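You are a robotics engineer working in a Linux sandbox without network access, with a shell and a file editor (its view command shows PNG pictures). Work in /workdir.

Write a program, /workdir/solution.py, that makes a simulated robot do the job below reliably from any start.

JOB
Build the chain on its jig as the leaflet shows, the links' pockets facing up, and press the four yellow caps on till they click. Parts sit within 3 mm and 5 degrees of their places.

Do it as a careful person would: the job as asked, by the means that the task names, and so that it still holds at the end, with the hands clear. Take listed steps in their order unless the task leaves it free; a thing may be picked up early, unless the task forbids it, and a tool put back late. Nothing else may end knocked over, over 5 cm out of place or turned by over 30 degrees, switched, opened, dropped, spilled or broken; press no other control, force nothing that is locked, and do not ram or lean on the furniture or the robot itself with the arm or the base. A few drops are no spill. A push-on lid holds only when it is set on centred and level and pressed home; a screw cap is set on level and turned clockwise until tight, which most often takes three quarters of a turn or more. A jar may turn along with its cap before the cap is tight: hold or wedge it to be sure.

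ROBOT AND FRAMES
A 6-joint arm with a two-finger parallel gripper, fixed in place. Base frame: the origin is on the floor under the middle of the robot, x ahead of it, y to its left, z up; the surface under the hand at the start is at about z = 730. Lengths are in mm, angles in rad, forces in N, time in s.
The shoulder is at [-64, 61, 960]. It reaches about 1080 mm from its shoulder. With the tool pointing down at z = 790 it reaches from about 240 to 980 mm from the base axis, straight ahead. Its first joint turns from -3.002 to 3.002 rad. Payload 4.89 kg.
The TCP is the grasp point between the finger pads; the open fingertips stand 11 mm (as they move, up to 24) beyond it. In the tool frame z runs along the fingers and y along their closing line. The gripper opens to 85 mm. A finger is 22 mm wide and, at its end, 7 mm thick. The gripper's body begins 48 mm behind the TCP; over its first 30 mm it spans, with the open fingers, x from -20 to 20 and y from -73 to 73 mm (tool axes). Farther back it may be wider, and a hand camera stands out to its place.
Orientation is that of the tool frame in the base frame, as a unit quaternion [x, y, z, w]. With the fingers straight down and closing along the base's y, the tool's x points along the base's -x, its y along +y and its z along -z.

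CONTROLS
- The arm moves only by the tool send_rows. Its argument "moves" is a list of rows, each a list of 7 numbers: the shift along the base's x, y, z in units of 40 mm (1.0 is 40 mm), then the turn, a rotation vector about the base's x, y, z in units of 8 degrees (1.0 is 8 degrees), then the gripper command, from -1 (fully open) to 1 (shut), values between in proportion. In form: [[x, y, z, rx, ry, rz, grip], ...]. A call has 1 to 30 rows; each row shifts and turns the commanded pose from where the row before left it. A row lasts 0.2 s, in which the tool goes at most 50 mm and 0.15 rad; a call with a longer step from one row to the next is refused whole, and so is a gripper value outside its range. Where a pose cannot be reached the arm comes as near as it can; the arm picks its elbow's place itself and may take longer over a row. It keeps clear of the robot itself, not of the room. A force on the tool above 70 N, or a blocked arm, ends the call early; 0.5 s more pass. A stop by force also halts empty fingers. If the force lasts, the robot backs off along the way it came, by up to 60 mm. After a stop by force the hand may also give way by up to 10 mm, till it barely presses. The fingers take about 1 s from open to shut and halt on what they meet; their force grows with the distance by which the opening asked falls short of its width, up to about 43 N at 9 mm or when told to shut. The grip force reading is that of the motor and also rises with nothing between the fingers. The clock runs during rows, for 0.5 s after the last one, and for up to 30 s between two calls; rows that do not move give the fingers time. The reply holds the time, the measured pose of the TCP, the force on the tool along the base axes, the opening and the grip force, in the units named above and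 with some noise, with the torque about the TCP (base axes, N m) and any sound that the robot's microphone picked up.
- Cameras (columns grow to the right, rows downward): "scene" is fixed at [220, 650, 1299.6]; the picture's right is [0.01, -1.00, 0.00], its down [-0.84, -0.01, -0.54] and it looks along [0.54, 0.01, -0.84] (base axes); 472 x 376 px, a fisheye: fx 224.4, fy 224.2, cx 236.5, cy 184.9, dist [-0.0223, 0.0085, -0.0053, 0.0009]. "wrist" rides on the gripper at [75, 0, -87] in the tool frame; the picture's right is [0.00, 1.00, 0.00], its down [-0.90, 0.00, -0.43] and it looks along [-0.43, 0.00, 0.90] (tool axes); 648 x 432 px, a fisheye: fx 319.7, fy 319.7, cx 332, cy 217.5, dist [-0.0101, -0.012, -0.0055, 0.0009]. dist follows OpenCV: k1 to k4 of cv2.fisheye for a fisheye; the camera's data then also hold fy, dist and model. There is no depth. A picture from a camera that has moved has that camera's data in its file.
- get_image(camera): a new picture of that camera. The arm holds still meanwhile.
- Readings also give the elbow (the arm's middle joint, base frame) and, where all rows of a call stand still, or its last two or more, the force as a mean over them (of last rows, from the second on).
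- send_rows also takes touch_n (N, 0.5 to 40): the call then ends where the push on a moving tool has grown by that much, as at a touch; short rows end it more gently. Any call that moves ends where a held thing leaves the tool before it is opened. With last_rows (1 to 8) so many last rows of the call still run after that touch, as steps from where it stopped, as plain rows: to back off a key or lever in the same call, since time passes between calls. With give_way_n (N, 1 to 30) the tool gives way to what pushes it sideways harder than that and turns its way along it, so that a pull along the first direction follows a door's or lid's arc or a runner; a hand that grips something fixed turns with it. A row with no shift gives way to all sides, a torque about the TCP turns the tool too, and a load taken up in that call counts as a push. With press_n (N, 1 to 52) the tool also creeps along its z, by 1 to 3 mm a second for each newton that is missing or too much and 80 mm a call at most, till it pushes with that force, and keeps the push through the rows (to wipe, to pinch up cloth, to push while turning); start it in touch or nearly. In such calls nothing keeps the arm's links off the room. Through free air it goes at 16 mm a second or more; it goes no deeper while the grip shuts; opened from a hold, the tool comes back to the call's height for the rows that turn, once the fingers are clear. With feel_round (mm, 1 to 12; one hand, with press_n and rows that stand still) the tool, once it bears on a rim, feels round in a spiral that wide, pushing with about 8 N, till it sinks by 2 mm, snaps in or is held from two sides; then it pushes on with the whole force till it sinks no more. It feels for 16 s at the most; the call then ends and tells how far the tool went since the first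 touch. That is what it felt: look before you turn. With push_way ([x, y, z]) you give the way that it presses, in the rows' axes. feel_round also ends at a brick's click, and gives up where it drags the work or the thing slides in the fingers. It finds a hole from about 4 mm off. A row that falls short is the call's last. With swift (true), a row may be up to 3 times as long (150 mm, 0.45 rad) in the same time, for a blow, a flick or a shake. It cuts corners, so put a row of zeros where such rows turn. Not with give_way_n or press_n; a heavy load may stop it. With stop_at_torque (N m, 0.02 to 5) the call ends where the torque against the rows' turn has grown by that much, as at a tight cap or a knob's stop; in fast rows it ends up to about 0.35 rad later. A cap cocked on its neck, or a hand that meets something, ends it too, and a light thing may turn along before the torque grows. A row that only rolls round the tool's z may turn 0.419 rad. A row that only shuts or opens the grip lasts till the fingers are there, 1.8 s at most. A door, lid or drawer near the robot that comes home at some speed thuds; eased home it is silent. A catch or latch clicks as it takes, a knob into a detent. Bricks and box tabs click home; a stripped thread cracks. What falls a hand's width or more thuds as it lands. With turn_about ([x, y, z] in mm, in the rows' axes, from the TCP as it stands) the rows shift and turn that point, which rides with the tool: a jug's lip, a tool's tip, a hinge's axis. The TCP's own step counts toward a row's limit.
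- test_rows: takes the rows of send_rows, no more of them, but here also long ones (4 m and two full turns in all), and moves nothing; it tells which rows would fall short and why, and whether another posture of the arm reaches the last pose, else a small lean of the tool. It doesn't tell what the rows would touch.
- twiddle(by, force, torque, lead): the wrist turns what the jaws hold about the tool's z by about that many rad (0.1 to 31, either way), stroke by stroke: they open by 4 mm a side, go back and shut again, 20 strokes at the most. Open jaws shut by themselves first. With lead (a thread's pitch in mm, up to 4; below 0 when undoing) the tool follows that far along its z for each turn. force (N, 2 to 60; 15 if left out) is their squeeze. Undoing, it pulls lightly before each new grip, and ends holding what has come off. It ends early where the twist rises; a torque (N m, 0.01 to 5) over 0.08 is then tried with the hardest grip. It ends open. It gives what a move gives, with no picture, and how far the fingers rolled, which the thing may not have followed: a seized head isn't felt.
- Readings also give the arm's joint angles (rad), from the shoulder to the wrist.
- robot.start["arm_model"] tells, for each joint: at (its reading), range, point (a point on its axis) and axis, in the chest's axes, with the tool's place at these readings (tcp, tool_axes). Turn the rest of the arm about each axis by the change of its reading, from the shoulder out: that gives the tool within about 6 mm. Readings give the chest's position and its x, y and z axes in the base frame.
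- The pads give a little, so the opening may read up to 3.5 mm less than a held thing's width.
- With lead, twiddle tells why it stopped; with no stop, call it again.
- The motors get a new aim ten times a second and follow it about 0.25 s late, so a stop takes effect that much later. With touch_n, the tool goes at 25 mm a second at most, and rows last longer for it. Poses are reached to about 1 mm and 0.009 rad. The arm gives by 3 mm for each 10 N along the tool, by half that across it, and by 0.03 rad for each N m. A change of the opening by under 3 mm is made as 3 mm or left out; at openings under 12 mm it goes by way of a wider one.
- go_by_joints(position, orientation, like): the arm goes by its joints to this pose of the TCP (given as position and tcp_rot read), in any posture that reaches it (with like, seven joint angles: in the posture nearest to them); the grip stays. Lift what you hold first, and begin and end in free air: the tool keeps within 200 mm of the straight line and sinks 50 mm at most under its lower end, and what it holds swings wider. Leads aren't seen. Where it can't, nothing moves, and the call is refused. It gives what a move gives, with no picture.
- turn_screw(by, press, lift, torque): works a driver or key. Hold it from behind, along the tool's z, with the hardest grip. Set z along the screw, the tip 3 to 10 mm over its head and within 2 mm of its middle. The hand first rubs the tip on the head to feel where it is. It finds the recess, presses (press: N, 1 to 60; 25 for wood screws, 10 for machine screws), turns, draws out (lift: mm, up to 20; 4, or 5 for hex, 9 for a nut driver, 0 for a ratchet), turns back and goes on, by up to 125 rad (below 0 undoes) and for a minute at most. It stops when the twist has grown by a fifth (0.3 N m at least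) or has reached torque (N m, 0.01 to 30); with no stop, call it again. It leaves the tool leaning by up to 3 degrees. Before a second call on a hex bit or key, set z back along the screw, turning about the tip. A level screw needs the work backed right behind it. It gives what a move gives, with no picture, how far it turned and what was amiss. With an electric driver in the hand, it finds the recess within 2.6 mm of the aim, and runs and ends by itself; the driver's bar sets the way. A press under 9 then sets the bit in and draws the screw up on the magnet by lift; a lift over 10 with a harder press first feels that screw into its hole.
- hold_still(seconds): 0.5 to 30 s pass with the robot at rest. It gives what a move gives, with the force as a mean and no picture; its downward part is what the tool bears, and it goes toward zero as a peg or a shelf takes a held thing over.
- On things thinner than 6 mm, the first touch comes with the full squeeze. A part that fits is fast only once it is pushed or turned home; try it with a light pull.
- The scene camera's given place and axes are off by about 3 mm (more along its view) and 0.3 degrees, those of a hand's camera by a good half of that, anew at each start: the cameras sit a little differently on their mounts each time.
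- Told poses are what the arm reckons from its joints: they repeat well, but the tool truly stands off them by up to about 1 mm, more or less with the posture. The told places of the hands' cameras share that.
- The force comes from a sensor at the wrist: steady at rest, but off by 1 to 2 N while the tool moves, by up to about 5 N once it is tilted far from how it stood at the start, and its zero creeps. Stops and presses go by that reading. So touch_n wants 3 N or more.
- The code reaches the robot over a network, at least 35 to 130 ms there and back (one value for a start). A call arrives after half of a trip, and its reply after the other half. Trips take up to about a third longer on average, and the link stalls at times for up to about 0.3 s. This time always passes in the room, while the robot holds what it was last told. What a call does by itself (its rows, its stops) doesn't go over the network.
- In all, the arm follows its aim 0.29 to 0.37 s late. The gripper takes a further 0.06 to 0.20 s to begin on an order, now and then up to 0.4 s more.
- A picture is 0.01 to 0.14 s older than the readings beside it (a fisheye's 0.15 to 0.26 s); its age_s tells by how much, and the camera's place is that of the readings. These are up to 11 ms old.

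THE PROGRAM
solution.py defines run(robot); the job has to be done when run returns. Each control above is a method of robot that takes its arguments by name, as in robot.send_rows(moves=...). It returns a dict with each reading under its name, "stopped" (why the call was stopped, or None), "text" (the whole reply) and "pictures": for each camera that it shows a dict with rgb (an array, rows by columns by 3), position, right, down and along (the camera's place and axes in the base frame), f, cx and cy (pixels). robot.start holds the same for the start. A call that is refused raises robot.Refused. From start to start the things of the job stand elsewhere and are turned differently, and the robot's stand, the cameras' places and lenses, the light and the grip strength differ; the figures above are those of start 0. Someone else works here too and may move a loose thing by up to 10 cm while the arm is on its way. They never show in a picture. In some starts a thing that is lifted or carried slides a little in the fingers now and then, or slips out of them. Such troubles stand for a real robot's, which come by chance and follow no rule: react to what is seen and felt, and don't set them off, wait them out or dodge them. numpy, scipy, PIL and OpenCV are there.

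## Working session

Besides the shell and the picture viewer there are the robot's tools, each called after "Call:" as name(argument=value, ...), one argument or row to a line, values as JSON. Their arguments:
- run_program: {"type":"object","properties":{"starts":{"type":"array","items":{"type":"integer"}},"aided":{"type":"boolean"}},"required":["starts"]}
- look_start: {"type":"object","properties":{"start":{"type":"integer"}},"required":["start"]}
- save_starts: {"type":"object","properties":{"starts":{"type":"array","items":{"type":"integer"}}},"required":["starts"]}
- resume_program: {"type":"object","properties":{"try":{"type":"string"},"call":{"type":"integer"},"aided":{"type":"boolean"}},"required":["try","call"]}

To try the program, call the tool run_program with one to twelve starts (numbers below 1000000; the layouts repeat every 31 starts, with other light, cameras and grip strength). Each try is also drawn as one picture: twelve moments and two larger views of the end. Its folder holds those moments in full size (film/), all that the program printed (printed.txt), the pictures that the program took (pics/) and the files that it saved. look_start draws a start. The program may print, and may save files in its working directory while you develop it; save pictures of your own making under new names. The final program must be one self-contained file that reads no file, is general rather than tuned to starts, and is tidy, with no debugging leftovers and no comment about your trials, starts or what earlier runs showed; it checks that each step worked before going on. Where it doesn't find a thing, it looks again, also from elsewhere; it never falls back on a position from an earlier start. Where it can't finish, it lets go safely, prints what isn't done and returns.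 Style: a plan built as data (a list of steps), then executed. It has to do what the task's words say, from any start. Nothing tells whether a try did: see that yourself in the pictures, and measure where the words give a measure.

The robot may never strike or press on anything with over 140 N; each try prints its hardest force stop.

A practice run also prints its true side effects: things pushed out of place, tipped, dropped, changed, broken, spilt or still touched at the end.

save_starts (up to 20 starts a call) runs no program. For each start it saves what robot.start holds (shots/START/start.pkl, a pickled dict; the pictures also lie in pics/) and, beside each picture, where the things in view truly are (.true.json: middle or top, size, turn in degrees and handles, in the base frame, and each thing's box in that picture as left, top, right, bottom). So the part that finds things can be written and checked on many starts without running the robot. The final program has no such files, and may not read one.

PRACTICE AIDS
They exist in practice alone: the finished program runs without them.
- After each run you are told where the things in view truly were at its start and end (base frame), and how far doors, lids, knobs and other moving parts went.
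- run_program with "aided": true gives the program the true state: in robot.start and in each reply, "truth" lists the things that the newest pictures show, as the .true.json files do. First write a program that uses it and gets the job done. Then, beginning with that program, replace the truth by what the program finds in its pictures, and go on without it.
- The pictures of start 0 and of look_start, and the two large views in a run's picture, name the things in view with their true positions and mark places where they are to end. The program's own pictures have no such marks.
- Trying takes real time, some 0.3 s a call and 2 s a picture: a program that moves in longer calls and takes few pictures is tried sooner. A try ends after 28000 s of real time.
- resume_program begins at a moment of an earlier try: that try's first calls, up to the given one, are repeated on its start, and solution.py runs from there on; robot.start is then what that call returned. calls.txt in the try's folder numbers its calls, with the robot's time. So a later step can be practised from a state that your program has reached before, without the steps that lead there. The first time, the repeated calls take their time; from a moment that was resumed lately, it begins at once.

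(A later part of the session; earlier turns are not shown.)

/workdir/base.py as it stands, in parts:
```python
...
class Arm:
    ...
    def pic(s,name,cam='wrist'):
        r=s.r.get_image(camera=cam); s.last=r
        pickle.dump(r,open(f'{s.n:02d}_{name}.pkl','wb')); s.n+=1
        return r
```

Call:
run_program(
  starts=[0],
  aided=true,
)

```text
start 0: the program crashed; ended at 3 s after 2 calls; force stops 0; side effects: none; picture: runs/004_start0/film.png
truly, at the start (base frame, mm): chain pin middle [264.0, 668.0, 775.0], turned -45.0 degrees; chain pin middle [586.0, 346.0, 775.0], turned -45.0 degrees; chain pin middle [625.0, 307.0, 775.0], turned -45.0 degrees; blue link middle [279.0, 777.0, 750.0], turned -113.0 degrees; blue link middle [808.0, 436.0, 750.0], turned 39.0 degrees; blue link middle [447.0, 761.0, 750.0], turned -27.0 degrees; blue link middle [705.0, 469.0, 750.0], turned 149.0 degrees; red link middle [312.0, 899.0, 750.0], turned -35.0 degrees; bronze roller middle [380.0, 481.0, 744.0], turned 123.0 degrees; bronze roller middle [708.0, 200.0, 750.0], turned 10.0 degrees; pin cap middle [593.0, 600.0, 749.0], turned 145.0 degrees; chain jig middle [462.0, 505.0, 754.0], turned -45.0 degrees
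truly, at the end (base frame, mm): chain pin middle [303.0, 629.0, 775.0], turned -45.0 degrees; chain pin middle [264.0, 668.0, 775.0], turned -45.0 degrees; chain pin middle [586.0, 346.0, 775.0], turned -45.0 degrees; chain pin middle [625.0, 307.0, 775.0], turned -45.0 degrees; blue link middle [279.0, 777.0, 750.0], turned -113.0 degrees; blue link middle [808.0, 436.0, 750.0], turned 39.0 degrees; blue link middle [447.0, 761.0, 750.0], turned -27.0 degrees; blue link middle [705.0, 469.0, 750.0], turned 149.0 degrees; red link middle [312.0, 899.0, 750.0], turned -35.0 degrees; bronze roller middle [380.0, 481.0, 744.0], turned 123.0 degrees; bronze roller middle [708.0, 200.0, 750.0], turned 10.0 degrees; pin cap middle [809.0, 290.0, 749.0], turned -119.0 degrees; pin cap middle [694.0, 383.0, 749.0], turned -84.0 degrees; pin cap middle [593.0, 600.0, 749.0], turned 145.0 degrees; pin cap middle [674.0, 558.0, 749.0], turned -136.0 degrees; chain jig middle [462.0, 505.0, 754.0], turned -45.0 degrees
go [ 462.  505. 1050.] err [ 0.2 -0.4 -0.4] [ 0.06  0.15 -0.18] F [-1.2, 0.2, 0.4] w 85.1 None t 2.6 []
time_s: 2.6
position: [462.2, 504.6, 1049.6]
tcp_rot: [-0.381, 0.924, 0.001, -0.001]
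contact_force: [-1.2, 0.2, 0.4]
ft_torque: [-0.03, -0.16, 0.0]
grip_width: 85.1
gripper_force: 0.1
joint angles: [0.688, 0.349, 0.0, 1.395, 1.742, 1.567, -0.094]
elbow: [167.9, 98.0, 1359.0]
joints allow a turn about the tool's z of: [3.142, -2.967]
chest position: [-0.0, -0.0, 959.9]
chest axes: [[1.0, -0.0001, 0.0], [0.0001, 1.0, 0.0], [0.0, 0.0, 1.0]]
taken
Traceback (most recent call last):
  File "solution.py", line 41, in run
    a.go(P(0,0,1050),down(45))
    ~~~~^^^^^^^^^^^^^^^^^^^^^^
  File "solution.py", line 15, in go
    p0,R0=s.meas()
          ~~~~~~^^
  File "solution.py", line 11, in meas
    return np.array(s.last['position'],float),Rot.from_quat(s.last['tcp_rot']).as_matrix()
                    ~~~~~~^^^^^^^^^^^^
KeyError: 'position'
```

```bash
cd /workdir; ls -R runs/004_start0; python3 -c "
import pickle
d=pickle.load(open('runs/004_start0/00_over.pkl','rb'))
print(d.keys()); print({k:v for k,v in d['pictures']['wrist'].items() if k!='rgb'}); print(d.get('truth'))"
sed -i 's/r=s.r.get_image(camera=cam); s.last=r/r=s.r.get_image(camera=cam); r["pose"]=(s.last["position"],s.last["tcp_rot"])/' base.py solution.py
```

```text
runs/004_start0:
00_over.pkl
calls.txt
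film
film.png
pics
printed.txt
solution.py

runs/004_start0/film:
00_0s.png
01_0s.png
02_0s.png
03_0s.png
04_0s.png
05_0s.png
06_3s.png
07_3s.png
08_3s.png
09_3s.png
10_3s.png
11_3s.png

runs/004_start0/pics:
000_scene.json
000_scene.png
000_wrist.json
000_wrist.png
002_wrist.json
002_wrist.png
dict_keys(['stopped', 'text', 'taken', 'truth', 'pictures'])
{'position': array([ 409.4,  452.6, 1136.5]), 'right': array([-0.7052,  0.709 ,  0.002 ]), 'down': array([0.641 , 0.6363, 0.4294]), 'along': array([ 0.3032,  0.3042, -0.9031]), 'f': 319.7, 'cx': 332.0, 'cy': 217.5, 'fy': 319.7, 'dist': array([-0.0101, -0.012 , -0.0055,  0.0009]), 'model': 'fisheye', 'age_s': 0.23}
[{'name': 'chain pin', 'centre': [303.0, 629.0, 775.0], 'size': [16.0, 16.0, 65.0], 'yaw': -45.0, 'tilt': 0, 'foot_top_z': [742.0, 807.0]}, {'name': 'chain pin', 'centre': [264.0, 668.0, 775.0], 'size': [16.0, 16.0, 65.0], 'yaw': -45.0, 'tilt': 0, 'foot_top_z': [742.0, 807.0]}, {'name': 'chain pin', 'centre': [586.0, 346.0, 775.0], 'size': [16.0, 16.0, 65.0], 'yaw': -45.0, 'tilt': 0, 'foot_top_z': [742.0, 807.0]}, {'name': 'chain pin', 'centre': [625.0, 307.0, 775.0], 'size': [16.0, 16.0, 65.0], 'yaw': -45.0, 'tilt': 0, 'foot_top_z': [742.0, 807.0]}, {'name': 'blue link', 'centre': [279.0, 777.0, 750.0], 'size': [32.0, 100.0, 16.0], 'yaw': -113.0, 'tilt': 0, 'foot_top_z': [742.0, 758.0]}, {'name': 'blue link', 'centre': [808.0, 436.0, 750.0], 'size': [32.0, 100.0, 16.0], 'yaw': 39.0, 'tilt': 0, 'foot_top_z': [742.0, 758.0]}, {'name': 'blue link', 'centre': [447.0, 761.0, 750.0], 'size': [32.0, 100.0, 16.0], 'yaw': -27.0, 'tilt': 0, 'foot_top_z': [742.0, 758.0]}, {'name': 'blue link', 'centre': [705.0, 469.0, 750.0], 'size': [32.0, 100.0, 16.0], 'yaw': 149.0, 'tilt': 0, 'foot_top_z': [742.0, 758.0]}, {'name': 'red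 link', 'centre': [312.0, 899.0, 750.0], 'size': [32.0, 100.0, 16.0], 'yaw': -35.0, 'tilt': 0, 'foot_top_z': [742.0, 758.0]}, {'name': 'bronze roller', 'centre': [380.0, 481.0, 744.0], 'size': [28.0, 28.0, 16.0], 'yaw': 123.0, 'tilt': 36, 'foot_top_z': [728.0, 761.0]}, {'name': 'bronze roller', 'centre': [708.0, 200.0, 750.0], 'size': [28.0, 28.0, 16.0], 'yaw': 10.0, 'tilt': 0, 'foot_top_z': [742.0, 758.0]}, {'name': 'pin cap', 'centre': [809.0, 290.0, 749.0], 'size': [18.0, 18.0, 14.0], 'yaw': -119.0, 'tilt': 0, 'foot_top_z': [742.0, 756.0]}, {'name': 'pin cap', 'centre': [694.0, 383.0, 749.0], 'size': [18.0, 18.0, 14.0], 'yaw': -84.0, 'tilt': 0, 'foot_top_z': [742.0, 756.0]}, {'name': 'pin cap', 'centre': [593.0, 600.0, 749.0], 'size': [18.0, 18.0, 14.0], 'yaw': 145.0, 'tilt': 0, 'foot_top_z': [742.0, 756.0]}, {'name': 'pin cap', 'centre': [674.0, 558.0, 749.0], 'size': [18.0, 18.0, 14.0], 'yaw': -136.0, 'tilt': 0, 'foot_top_z': [742.0, 756.0]}, {'name': 'chain jig', 'centre': [462.0, 505.0, 754.0], 'size': [280.0, 70.0, 24.0], 'yaw': -45.0, 'tilt': 0, 'foot_top_z': [742.0, 766.0]}]
```

Call:
run_program(
  starts=[0],
  aided=true,
)

```text
start 0: the program ran to its end; ended at 58 s after 50 calls; force stops 0; side effects: none; picture: runs/005_start0/film.png
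truly, at the start (base frame, mm): chain pin middle [264.0, 668.0, 775.0], turned -45.0 degrees; chain pin middle [586.0, 346.0, 775.0], turned -45.0 degrees; chain pin middle [625.0, 307.0, 775.0], turned -45.0 degrees; blue link middle [279.0, 777.0, 750.0], turned -113.0 degrees; blue link middle [808.0, 436.0, 750.0], turned 39.0 degrees; blue link middle [447.0, 761.0, 750.0], turned -27.0 degrees; blue link middle [705.0, 469.0, 750.0], turned 149.0 degrees; red link middle [312.0, 899.0, 750.0], turned -35.0 degrees; bronze roller middle [380.0, 481.0, 744.0], turned 123.0 degrees; bronze roller middle [708.0, 200.0, 750.0], turned 10.0 degrees; pin cap middle [593.0, 600.0, 749.0], turned 145.0 degrees; chain jig middle [462.0, 505.0, 754.0], turned -45.0 degrees
truly, at the end (base frame, mm): chain pin middle [303.0, 629.0, 775.0], turned -45.0 degrees; chain pin middle [264.0, 668.0, 775.0], turned -45.0 degrees; chain pin middle [586.0, 346.0, 775.0], turned -45.0 degrees; chain pin middle [625.0, 307.0, 775.0], turned -45.0 degrees; blue link middle [279.0, 777.0, 750.0], turned -113.0 degrees; blue link middle [808.0, 436.0, 750.0], turned 39.0 degrees; blue link middle [447.0, 761.0, 750.0], turned -27.0 degrees; blue link middle [705.0, 469.0, 750.0], turned 149.0 degrees; red link middle [312.0, 899.0, 750.0], turned -35.0 degrees; bronze roller middle [380.0, 481.0, 744.0], turned 123.0 degrees; pin cap middle [809.0, 290.0, 749.0], turned -119.0 degrees; pin cap middle [694.0, 383.0, 749.0], turned -84.0 degrees; pin cap middle [593.0, 600.0, 749.0], turned 145.0 degrees; pin cap middle [674.0, 558.0, 749.0], turned -136.0 degrees; chain jig middle [462.0, 505.0, 754.0], turned -45.0 degrees; chain kit board middle [530.0, 572.0, 740.0], turned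 -45.0 degrees
  0.03] F [-1.5, -2.5, 0.3] w 85.1 None t 16.6 []
go [538.  722.4 889.6] err [-0.02  0.06 -0.25] [ 0.07 -0.06  0.03] F [-1.4, -2.0, 0.8] w 85.1 None t 18.3 []
go [462. 505. 950.] err [-0.6 -0.5 -0.1] [ 0.04 -0.11 -0.08] F [-1.3, -0.6, 1.4] w 85.1 None t 20.6 []
go [461.4 504.5 880. ] err [ 0.1  0.6 -0.3] [-0.15  0.06 -0.  ] F [-0.4, -0.3, 0.7] w 85.1 None t 22.0 []
go [462. 505. 880.] err [-0.5  0.1 -0.1] [ 0.04 -0.11 -0.08] F [-0.3, -0.1, 0.7] w 85.1 None t 23.3 []
go [462. 505. 800.] err [ 0.9 -0.2  0.6] [-0.11 -0.04 -0.08] F [-0.2, 0.1, 1.3] w 85.1 None t 24.7 []
go [462.9 504.8 880. ] err [-0.4 -0.5  0.4] [ 0.15 -0.06  0.  ] F [0.0, -0.1, 0.9] w 85.1 None t 26.2 []
go [586. 346. 880.] err [ 0.2  0.1 -0.2] [ 0.02  0.26 -0.08] F [-0.2, 0.2, 0.7] w 85.1 None t 28.5 []
go [586. 346. 830.] err [-0.5  0.  -0.3] [ 0.04 -0.11 -0.08] F [0.3, -0.1, 0.6] w 85.1 None t 29.9 []
go [585.5 346.  880. ] err [-0.1 -0.2  0.3] [ 0.04 -0.11  0.  ] F [-0.1, -1.0, 0.5] w 85.1 None t 31.5 []
go [380. 481. 880.] err [ 0.6 -0.2  0. ] [-0.09  0.21  0.39] F [0.6, -0.7, 1.3] w 85.1 None t 33.7 []
go [380. 481. 790.] err [0.  0.3 0. ] [-0.04  0.11 -0.08] F [-0.1, -0.5, 0.8] w 85.1 None t 35.3 []
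go [380.  481.3 880. ] err [0.1 0.  0. ] [0. 0. 0.] F [0.5, -0.5, 0.4] w 85.1 None t 36.8 []
go [593. 600. 880.] err [ 0.   0.3 -0.4] [ 0.15 -0.06 -0.08] F [-0.7, -1.0, 0.8] w 85.1 None t 39.0 []
go [593. 600. 780.] err [-0.1  0.   0.3] [ 0.26 -0.02 -0.08] F [0.0, 0.2, 1.2] w 85.1 None t 40.6 []
go [592.9 600.  880. ] err [ 0.1 -0.1  0.1] [0. 0. 0.] F [-0.2, -0.2, 0.3] w 85.1 None t 42.3 []
go [447. 761. 880.] err [-0.4  0.2 -0.4] [-0.42 -0.18 -0.08] F [-0.1, -0.7, 0.8] w 85.1 None t 44.3 []
go [447. 761. 780.] err [-0.1 -0.4  0.2] [ 0.15 -0.06  0.39] F [-0.2, 0.1, 1.1] w 85.1 None t 45.9 []
go [446.9 760.6 880. ] err [0.6 0.  0. ] [0. 0. 0.] F [-0.4, 0.2, 0.4] w 85.1 None t 47.7 []
go [312. 899. 880.] err [ 29.8 -32.1  -0.1] [ 0.11  0.04 -0.08] F [-0.2, 0.0, 0.6] w 85.1 None t 49.6 []
go [312. 899. 780.] err [ 12.4 -16.9  44. ] [ 0.26 -0.02 -0.08] F [-0.2, -1.4, 1.5] w 85.1 None t 51.0 []
go [324.4 882.1 880. ] err [ -0.3  -1.8 -28. ] [ 0.51 -0.04  0.  ] F [0.1, -0.4, 0.9] w 85.1 None t 52.3 []
go [264. 668. 880.] err [-0.1 -0.9 -0.2] [ 0.15 -0.06 -0.08] F [0.2, -0.7, 1.0] w 85.1 None t 54.7 []
go [264. 668. 830.] err [ 0.1  0.3 -0.2] [ 0.    0.   -0.08] F [-0.5, -0.7, 0.6] w 85.1 None t 56.1 []
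go [264.1 668.3 950. ] err [0.2 0.1 0.1] [0. 0. 0.] F [-0.7, -0.7, 0.4] w 85.1 None t 57.9 []
```

```bash
cd /workdir; head -40 runs/005_start0/printed.txt | cut -c1-200; cat > show.py <<'E'
import sys,pickle,glob,cv2,numpy as np
def load(f):
    if f.endswith('.png'): return cv2.imread(f)
    d=pickle.load(open(f,'rb')); return list(d['pictures'].values())[0]['rgb'][:,:,::-1].copy()
sc=float(sys.argv[1]); nc=int(sys.argv[2]); fs=sys.argv[3:]
ims=[cv2.resize(load(f),None,fx=sc,fy=sc,interpolation=cv2.INTER_CUBIC if sc>1 else cv2.INTER_AREA) for f in fs]
h=max(i.shape[0] for i in ims); w=max(i.shape[1] for i in ims)
ims=[cv2.copyMakeBorder(i,0,h-i.shape[0],0,w-i.shape[1],0) for i in ims]
for i,f in zip(ims,fs): cv2.putText(i,f.split('/')[-1],(5,15),0,0.5,(0,255,255),1)
while len(ims)%nc: ims.append(ims[0]*0)
cv2.imwrite('pics/show.png',np.vstack([np.hstack(ims[i:i+nc]) for i in range(0,len(ims),nc)]))
E
python3 show.py 1.5 2 runs/005_start0/0[2-5]*.pkl; cp pics/show.png pics/a.png;  python3 show.py 1.5 2 runs/005_start0/0[6-8]*.pkl runs/005_start0/01*.pkl; cp pics/show.png pics/b.png
```

```text
go [ 462.  505. 1050.] err [ 0.2 -0.4 -0.4] [ 0.06  0.15 -0.18] F [-1.2, 0.2, 0.4] w 85.1 None t 2.6 []
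time_s: 2.6
position: [462.2, 504.6, 1049.6]
tcp_rot: [-0.381, 0.924, 0.001, -0.001]
contact_force: [-1.2, 0.2, 0.4]
ft_torque: [-0.03, -0.16, 0.0]
grip_width: 85.1
gripper_force: 0.1
joint angles: [0.688, 0.349, 0.0, 1.395, 1.742, 1.567, -0.094]
elbow: [167.9, 98.0, 1359.0]
joints allow a turn about the tool's z of: [3.142, -2.967]
chest position: [-0.0, -0.0, 959.9]
chest axes: [[1.0, -0.0001, 0.0], [0.0001, 1.0, 0.0], [0.0, 0.0, 1.0]]
taken
go [ 462.  505. 1050.] err [-0.1  0.4  0.5] [ 0.09 -0.21  0.18] F [-0.3, 0.2, 1.0] w 85.1 None t 3.9 []
go [534.8 577.8 973.5] err [-0.31 -0.11 -0.38] [-0.14 -0.03  0.2 ] F [-0.5, 0.9, 1.2] w 85.1 None t 5.5 []
go [574.9 617.9 985.7] err [ 0.34 -0.16  0.25] [ 0.11 -0.04  0.14] F [-1.5, -2.1, 0.7] w 85.1 None t 8.1 []
go [554.6 739.1 960.6] err [-0.45  0.03 -0.66] [ 0.06  0.33 -0.27] F [-0.5, -2.1, 0.2] w 85.1 None t 9.8 []
go [625.4 668.4 960.6] err [ 0.14 -0.36  1.04] [0.13 0.2  0.1 ] F [-1.3, -1.5, 0.0] w 85.1 None t 11.6 []
go [696.1 597.6 960.6] err [-0.07 -0.55 -0.76] [ 0.06 -0.22  0.04] F [-1.5, -2.2, 1.1] w 85.1 None t 13.3 []
go [679.4 581.  889.6] err [-0.14  0.38  0.75] [-0.48 -0.04  0.15] F [-1.1, -1.7, 0.4] w 85.1 None t 14.8 []
go [608.7 651.7 889.6] err [0.27 0.17 0.05] [ 0.07 -0.06  0.03] F [-1.5, -2.5, 0.3] w 85.1 None t 16.6 []
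go [538.  722.4 889.6] err [-0.02  0.06 -0.25] [ 0.07 -0.06  0.03] F [-1.4, -2.0, 0.8] w 85.1 None t 18.3 []
go [462. 505. 950.] err [-0.6 -0.5 -0.1] [ 0.04 -0.11 -0.08] F [-1.3, -0.6, 1.4] w 85.1 None t 20.6 []
go [461.4 504.5 880. ] err [ 0.1  0.6 -0.3] [-0.15  0.06 -0.  ] F [-0.4, -0.3, 0.7] w 85.1 None t 22.0 []
go [462. 505. 880.] err [-0.5  0.1 -0.1] [ 0.04 -0.11 -0.08] F [-0.3, -0.1, 0.7] w 85.1 None t 23.3 []
go [462. 505. 800.] err [ 0.9 -0.2  0.6] [-0.11 -0.04 -0.08] F [-0.2, 0.1, 1.3] w 85.1 None t 24.7 []
go [462.9 504.8 880. ] err [-0.4 -0.5  0.4] [ 0.15 -0.06  0.  ] F [0.0, -0.1, 0.9] w 85.1 None t 26.2 []
go [586. 346. 880.] err [ 0.2  0.1 -0.2] [ 0.02  0.26 -0.08] F [-0.2, 0.2, 0.7] w 85.1 None t 28.5 []
go [586. 346. 830.] err [-0.5  0.  -0.3] [ 0.04 -0.11 -0.08] F [0.3, -0.1, 0.6] w 85.1 None t 29.9 []
go [585.5 346.  880. ] err [-0.1 -0.2  0.3] [ 0.04 -0.11  0.  ] F [-0.1, -1.0, 0.5] w 85.1 None t 31.5 []
go [380. 481. 880.] err [ 0.6 -0.2  0. ] [-0.09  0.21  0.39] F [0.6, -0.7, 1.3] w 85.1 None t 33.7 []
go [380. 481. 790.] err [0.  0.3 0. ] [-0.04  0.11 -0.08] F [-0.1, -0.5, 0.8] w 85.1 None t 35.3 []
go [380.  481.3 880. ] err [0.1 0.  0. ] [0. 0. 0.] F [0.5, -0.5, 0.4] w 85.1 None t 36.8 []
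go [593. 600. 880.] err [ 0.   0.3 -0.4] [ 0.15 -0.06 -0.08] F [-0.7, -1.0, 0.8] w 85.1 None t 39.0 []
go [593. 600. 780.] err [-0.1  0.   0.3] [ 0.26 -0.02 -0.08] F [0.0, 0.2, 1.2] w 85.1 None t 40.6 []
go [592.9 600.  880. ] err [ 0.1 -0.1  0.1] [0. 0. 0.] F [-0.2, -0.2, 0.3] w 85.1 None t 42.3 []
go [447. 761. 880.] err [-0.4  0.2 -0.4] [-0.42 -0.18 -0.08] F [-0.1, -0.7, 0.8] w 85.1 None t 44.3 []
go [447. 761. 780.] err [-0.1 -0.4  0.2] [ 0.15 -0.06  0.39] F [-0.2, 0.1, 1.1] w 85.1 None t 45.9 []
go [446.9 760.6 880. ] err [0.6 0.  0. ] [0. 0. 0.] F [-0.4, 0.2, 0.4] w 85.1 None t 47.7 []
```

View /workdir/pics/a.png

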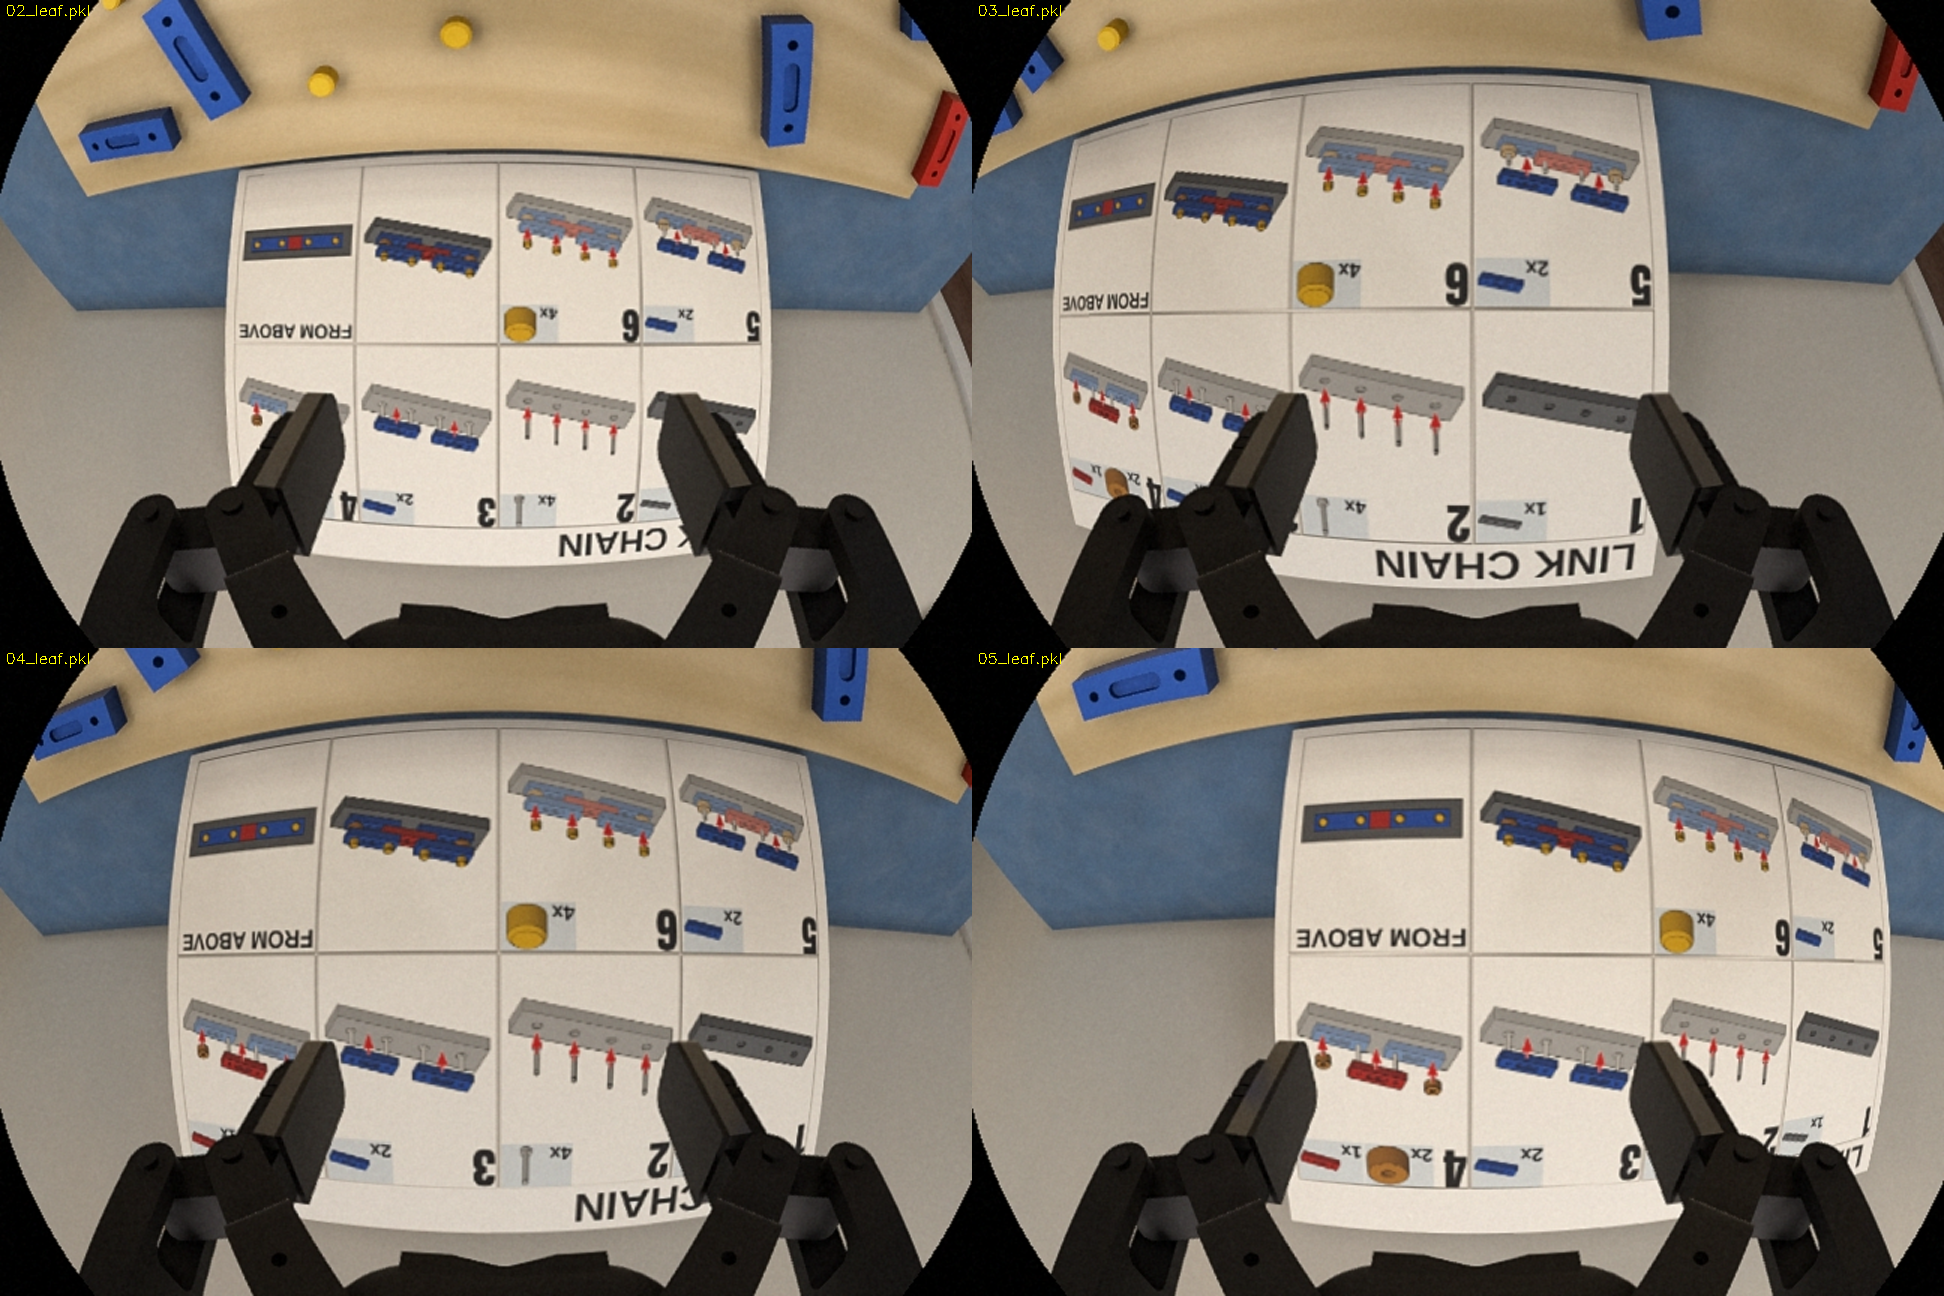

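View /workdir/pics/b.png

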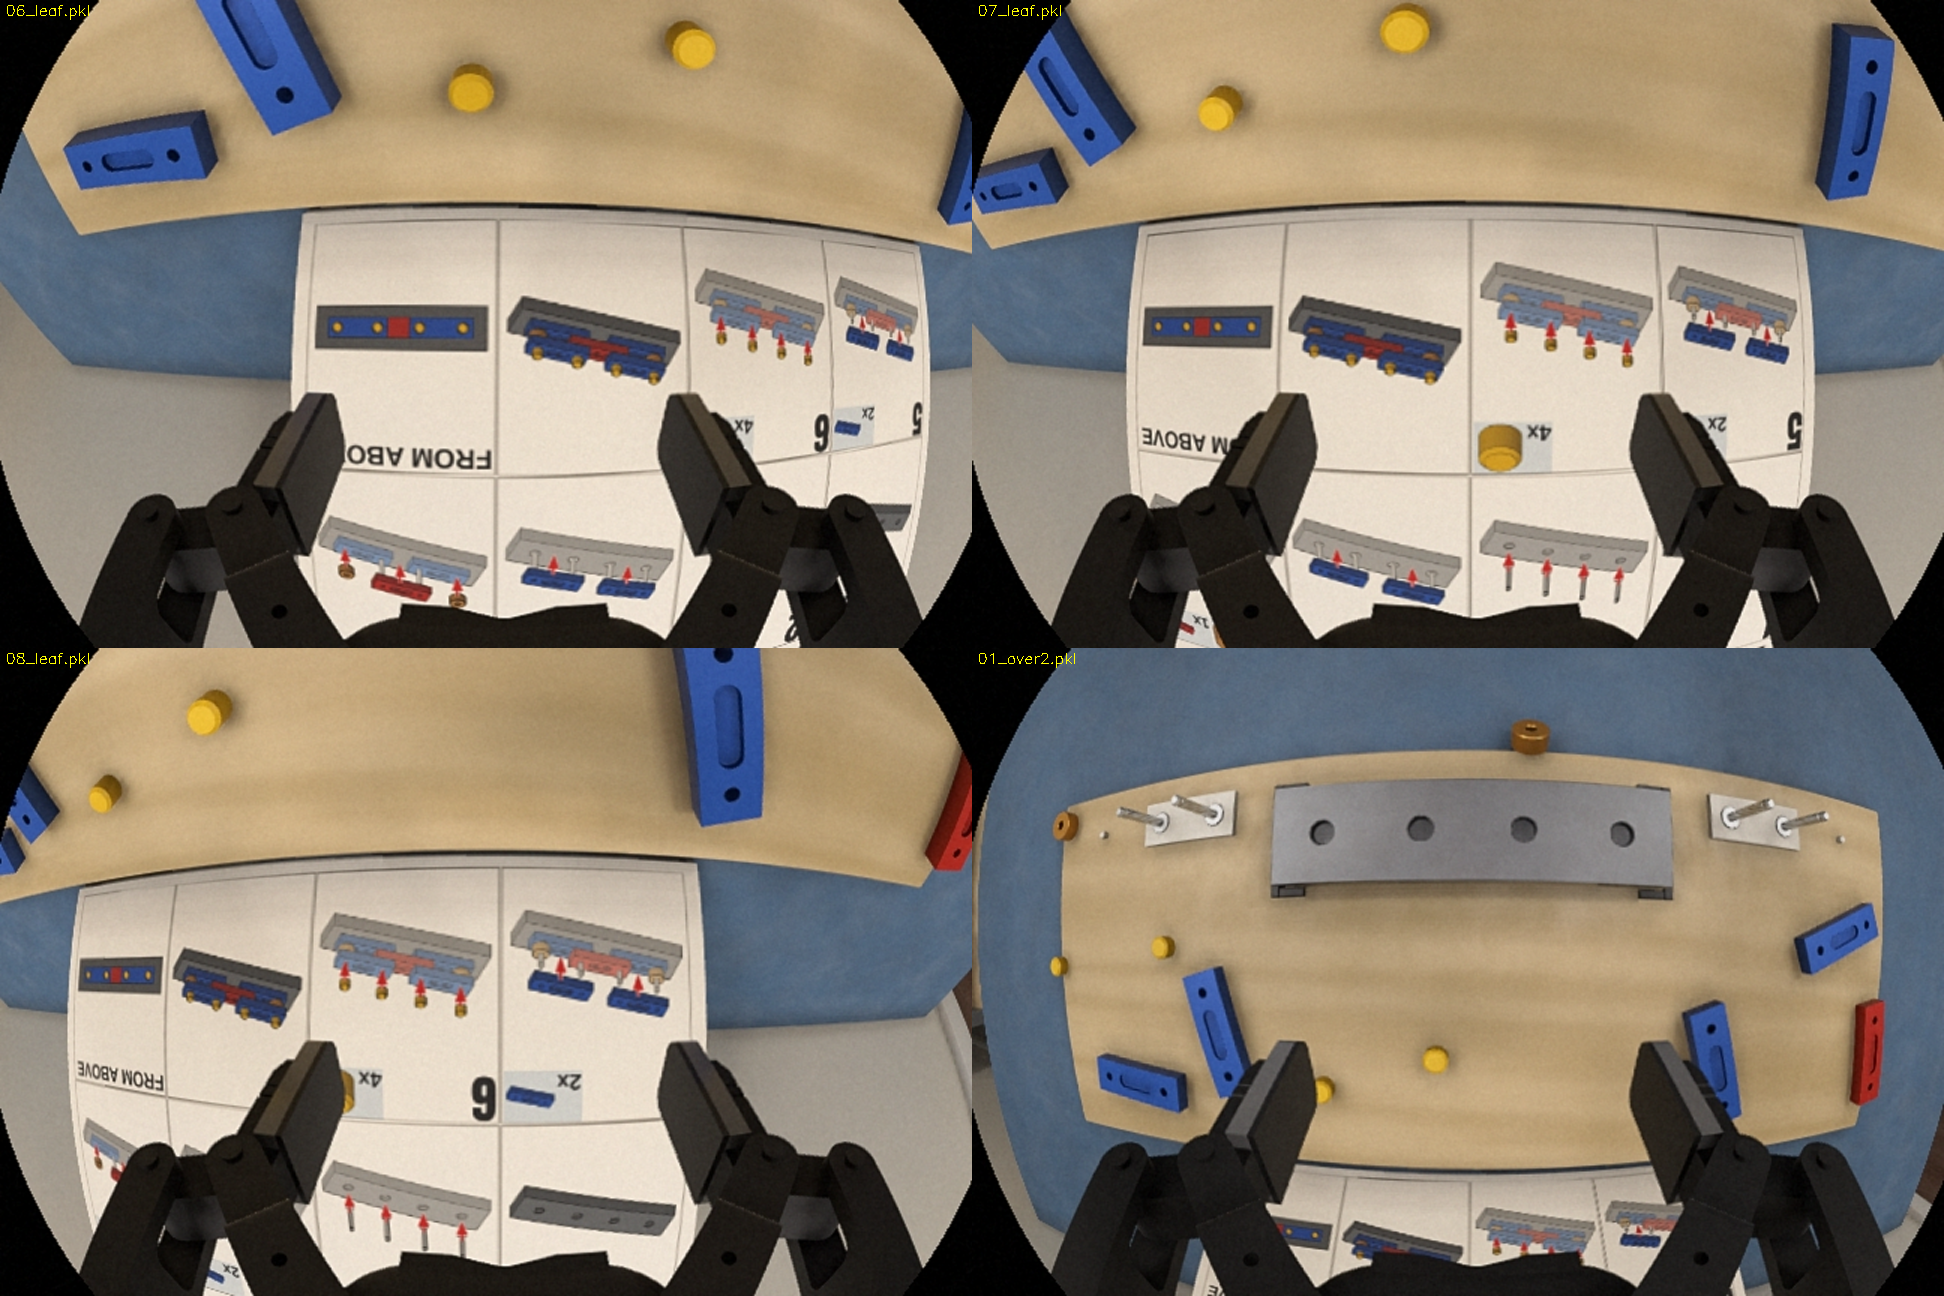

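```bash
cd /workdir; python3 show.py 1.5 2 runs/005_start0/{09,10,11,12}*.pkl; cp pics/show.png pics/a.png;  python3 show.py 1.5 2 runs/005_start0/{13,14,15,00}*.pkl; cp pics/show.png pics/b.png; python3 - <<'E'
import pickle,cv2,numpy as np
def L(f): return pickle.load(open(f,'rb'))['pictures']['wrist']['rgb'][:,:,::-1]
a=L('runs/005_start0/06_leaf.pkl')[170:280,200:470][::-1,::-1]
b=L('runs/005_start0/07_leaf.pkl')[160:270,320:590][::-1,::-1]
c=L('runs/005_start0/05_leaf.pkl')[230:370,200:470][::-1,::-1]
cv2.imwrite('pics/c.png',cv2.resize(np.vstack([c,b,a]),None,fx=4,fy=4,interpolation=cv2.INTER_CUBIC))
E
```

```text
(no output)
```

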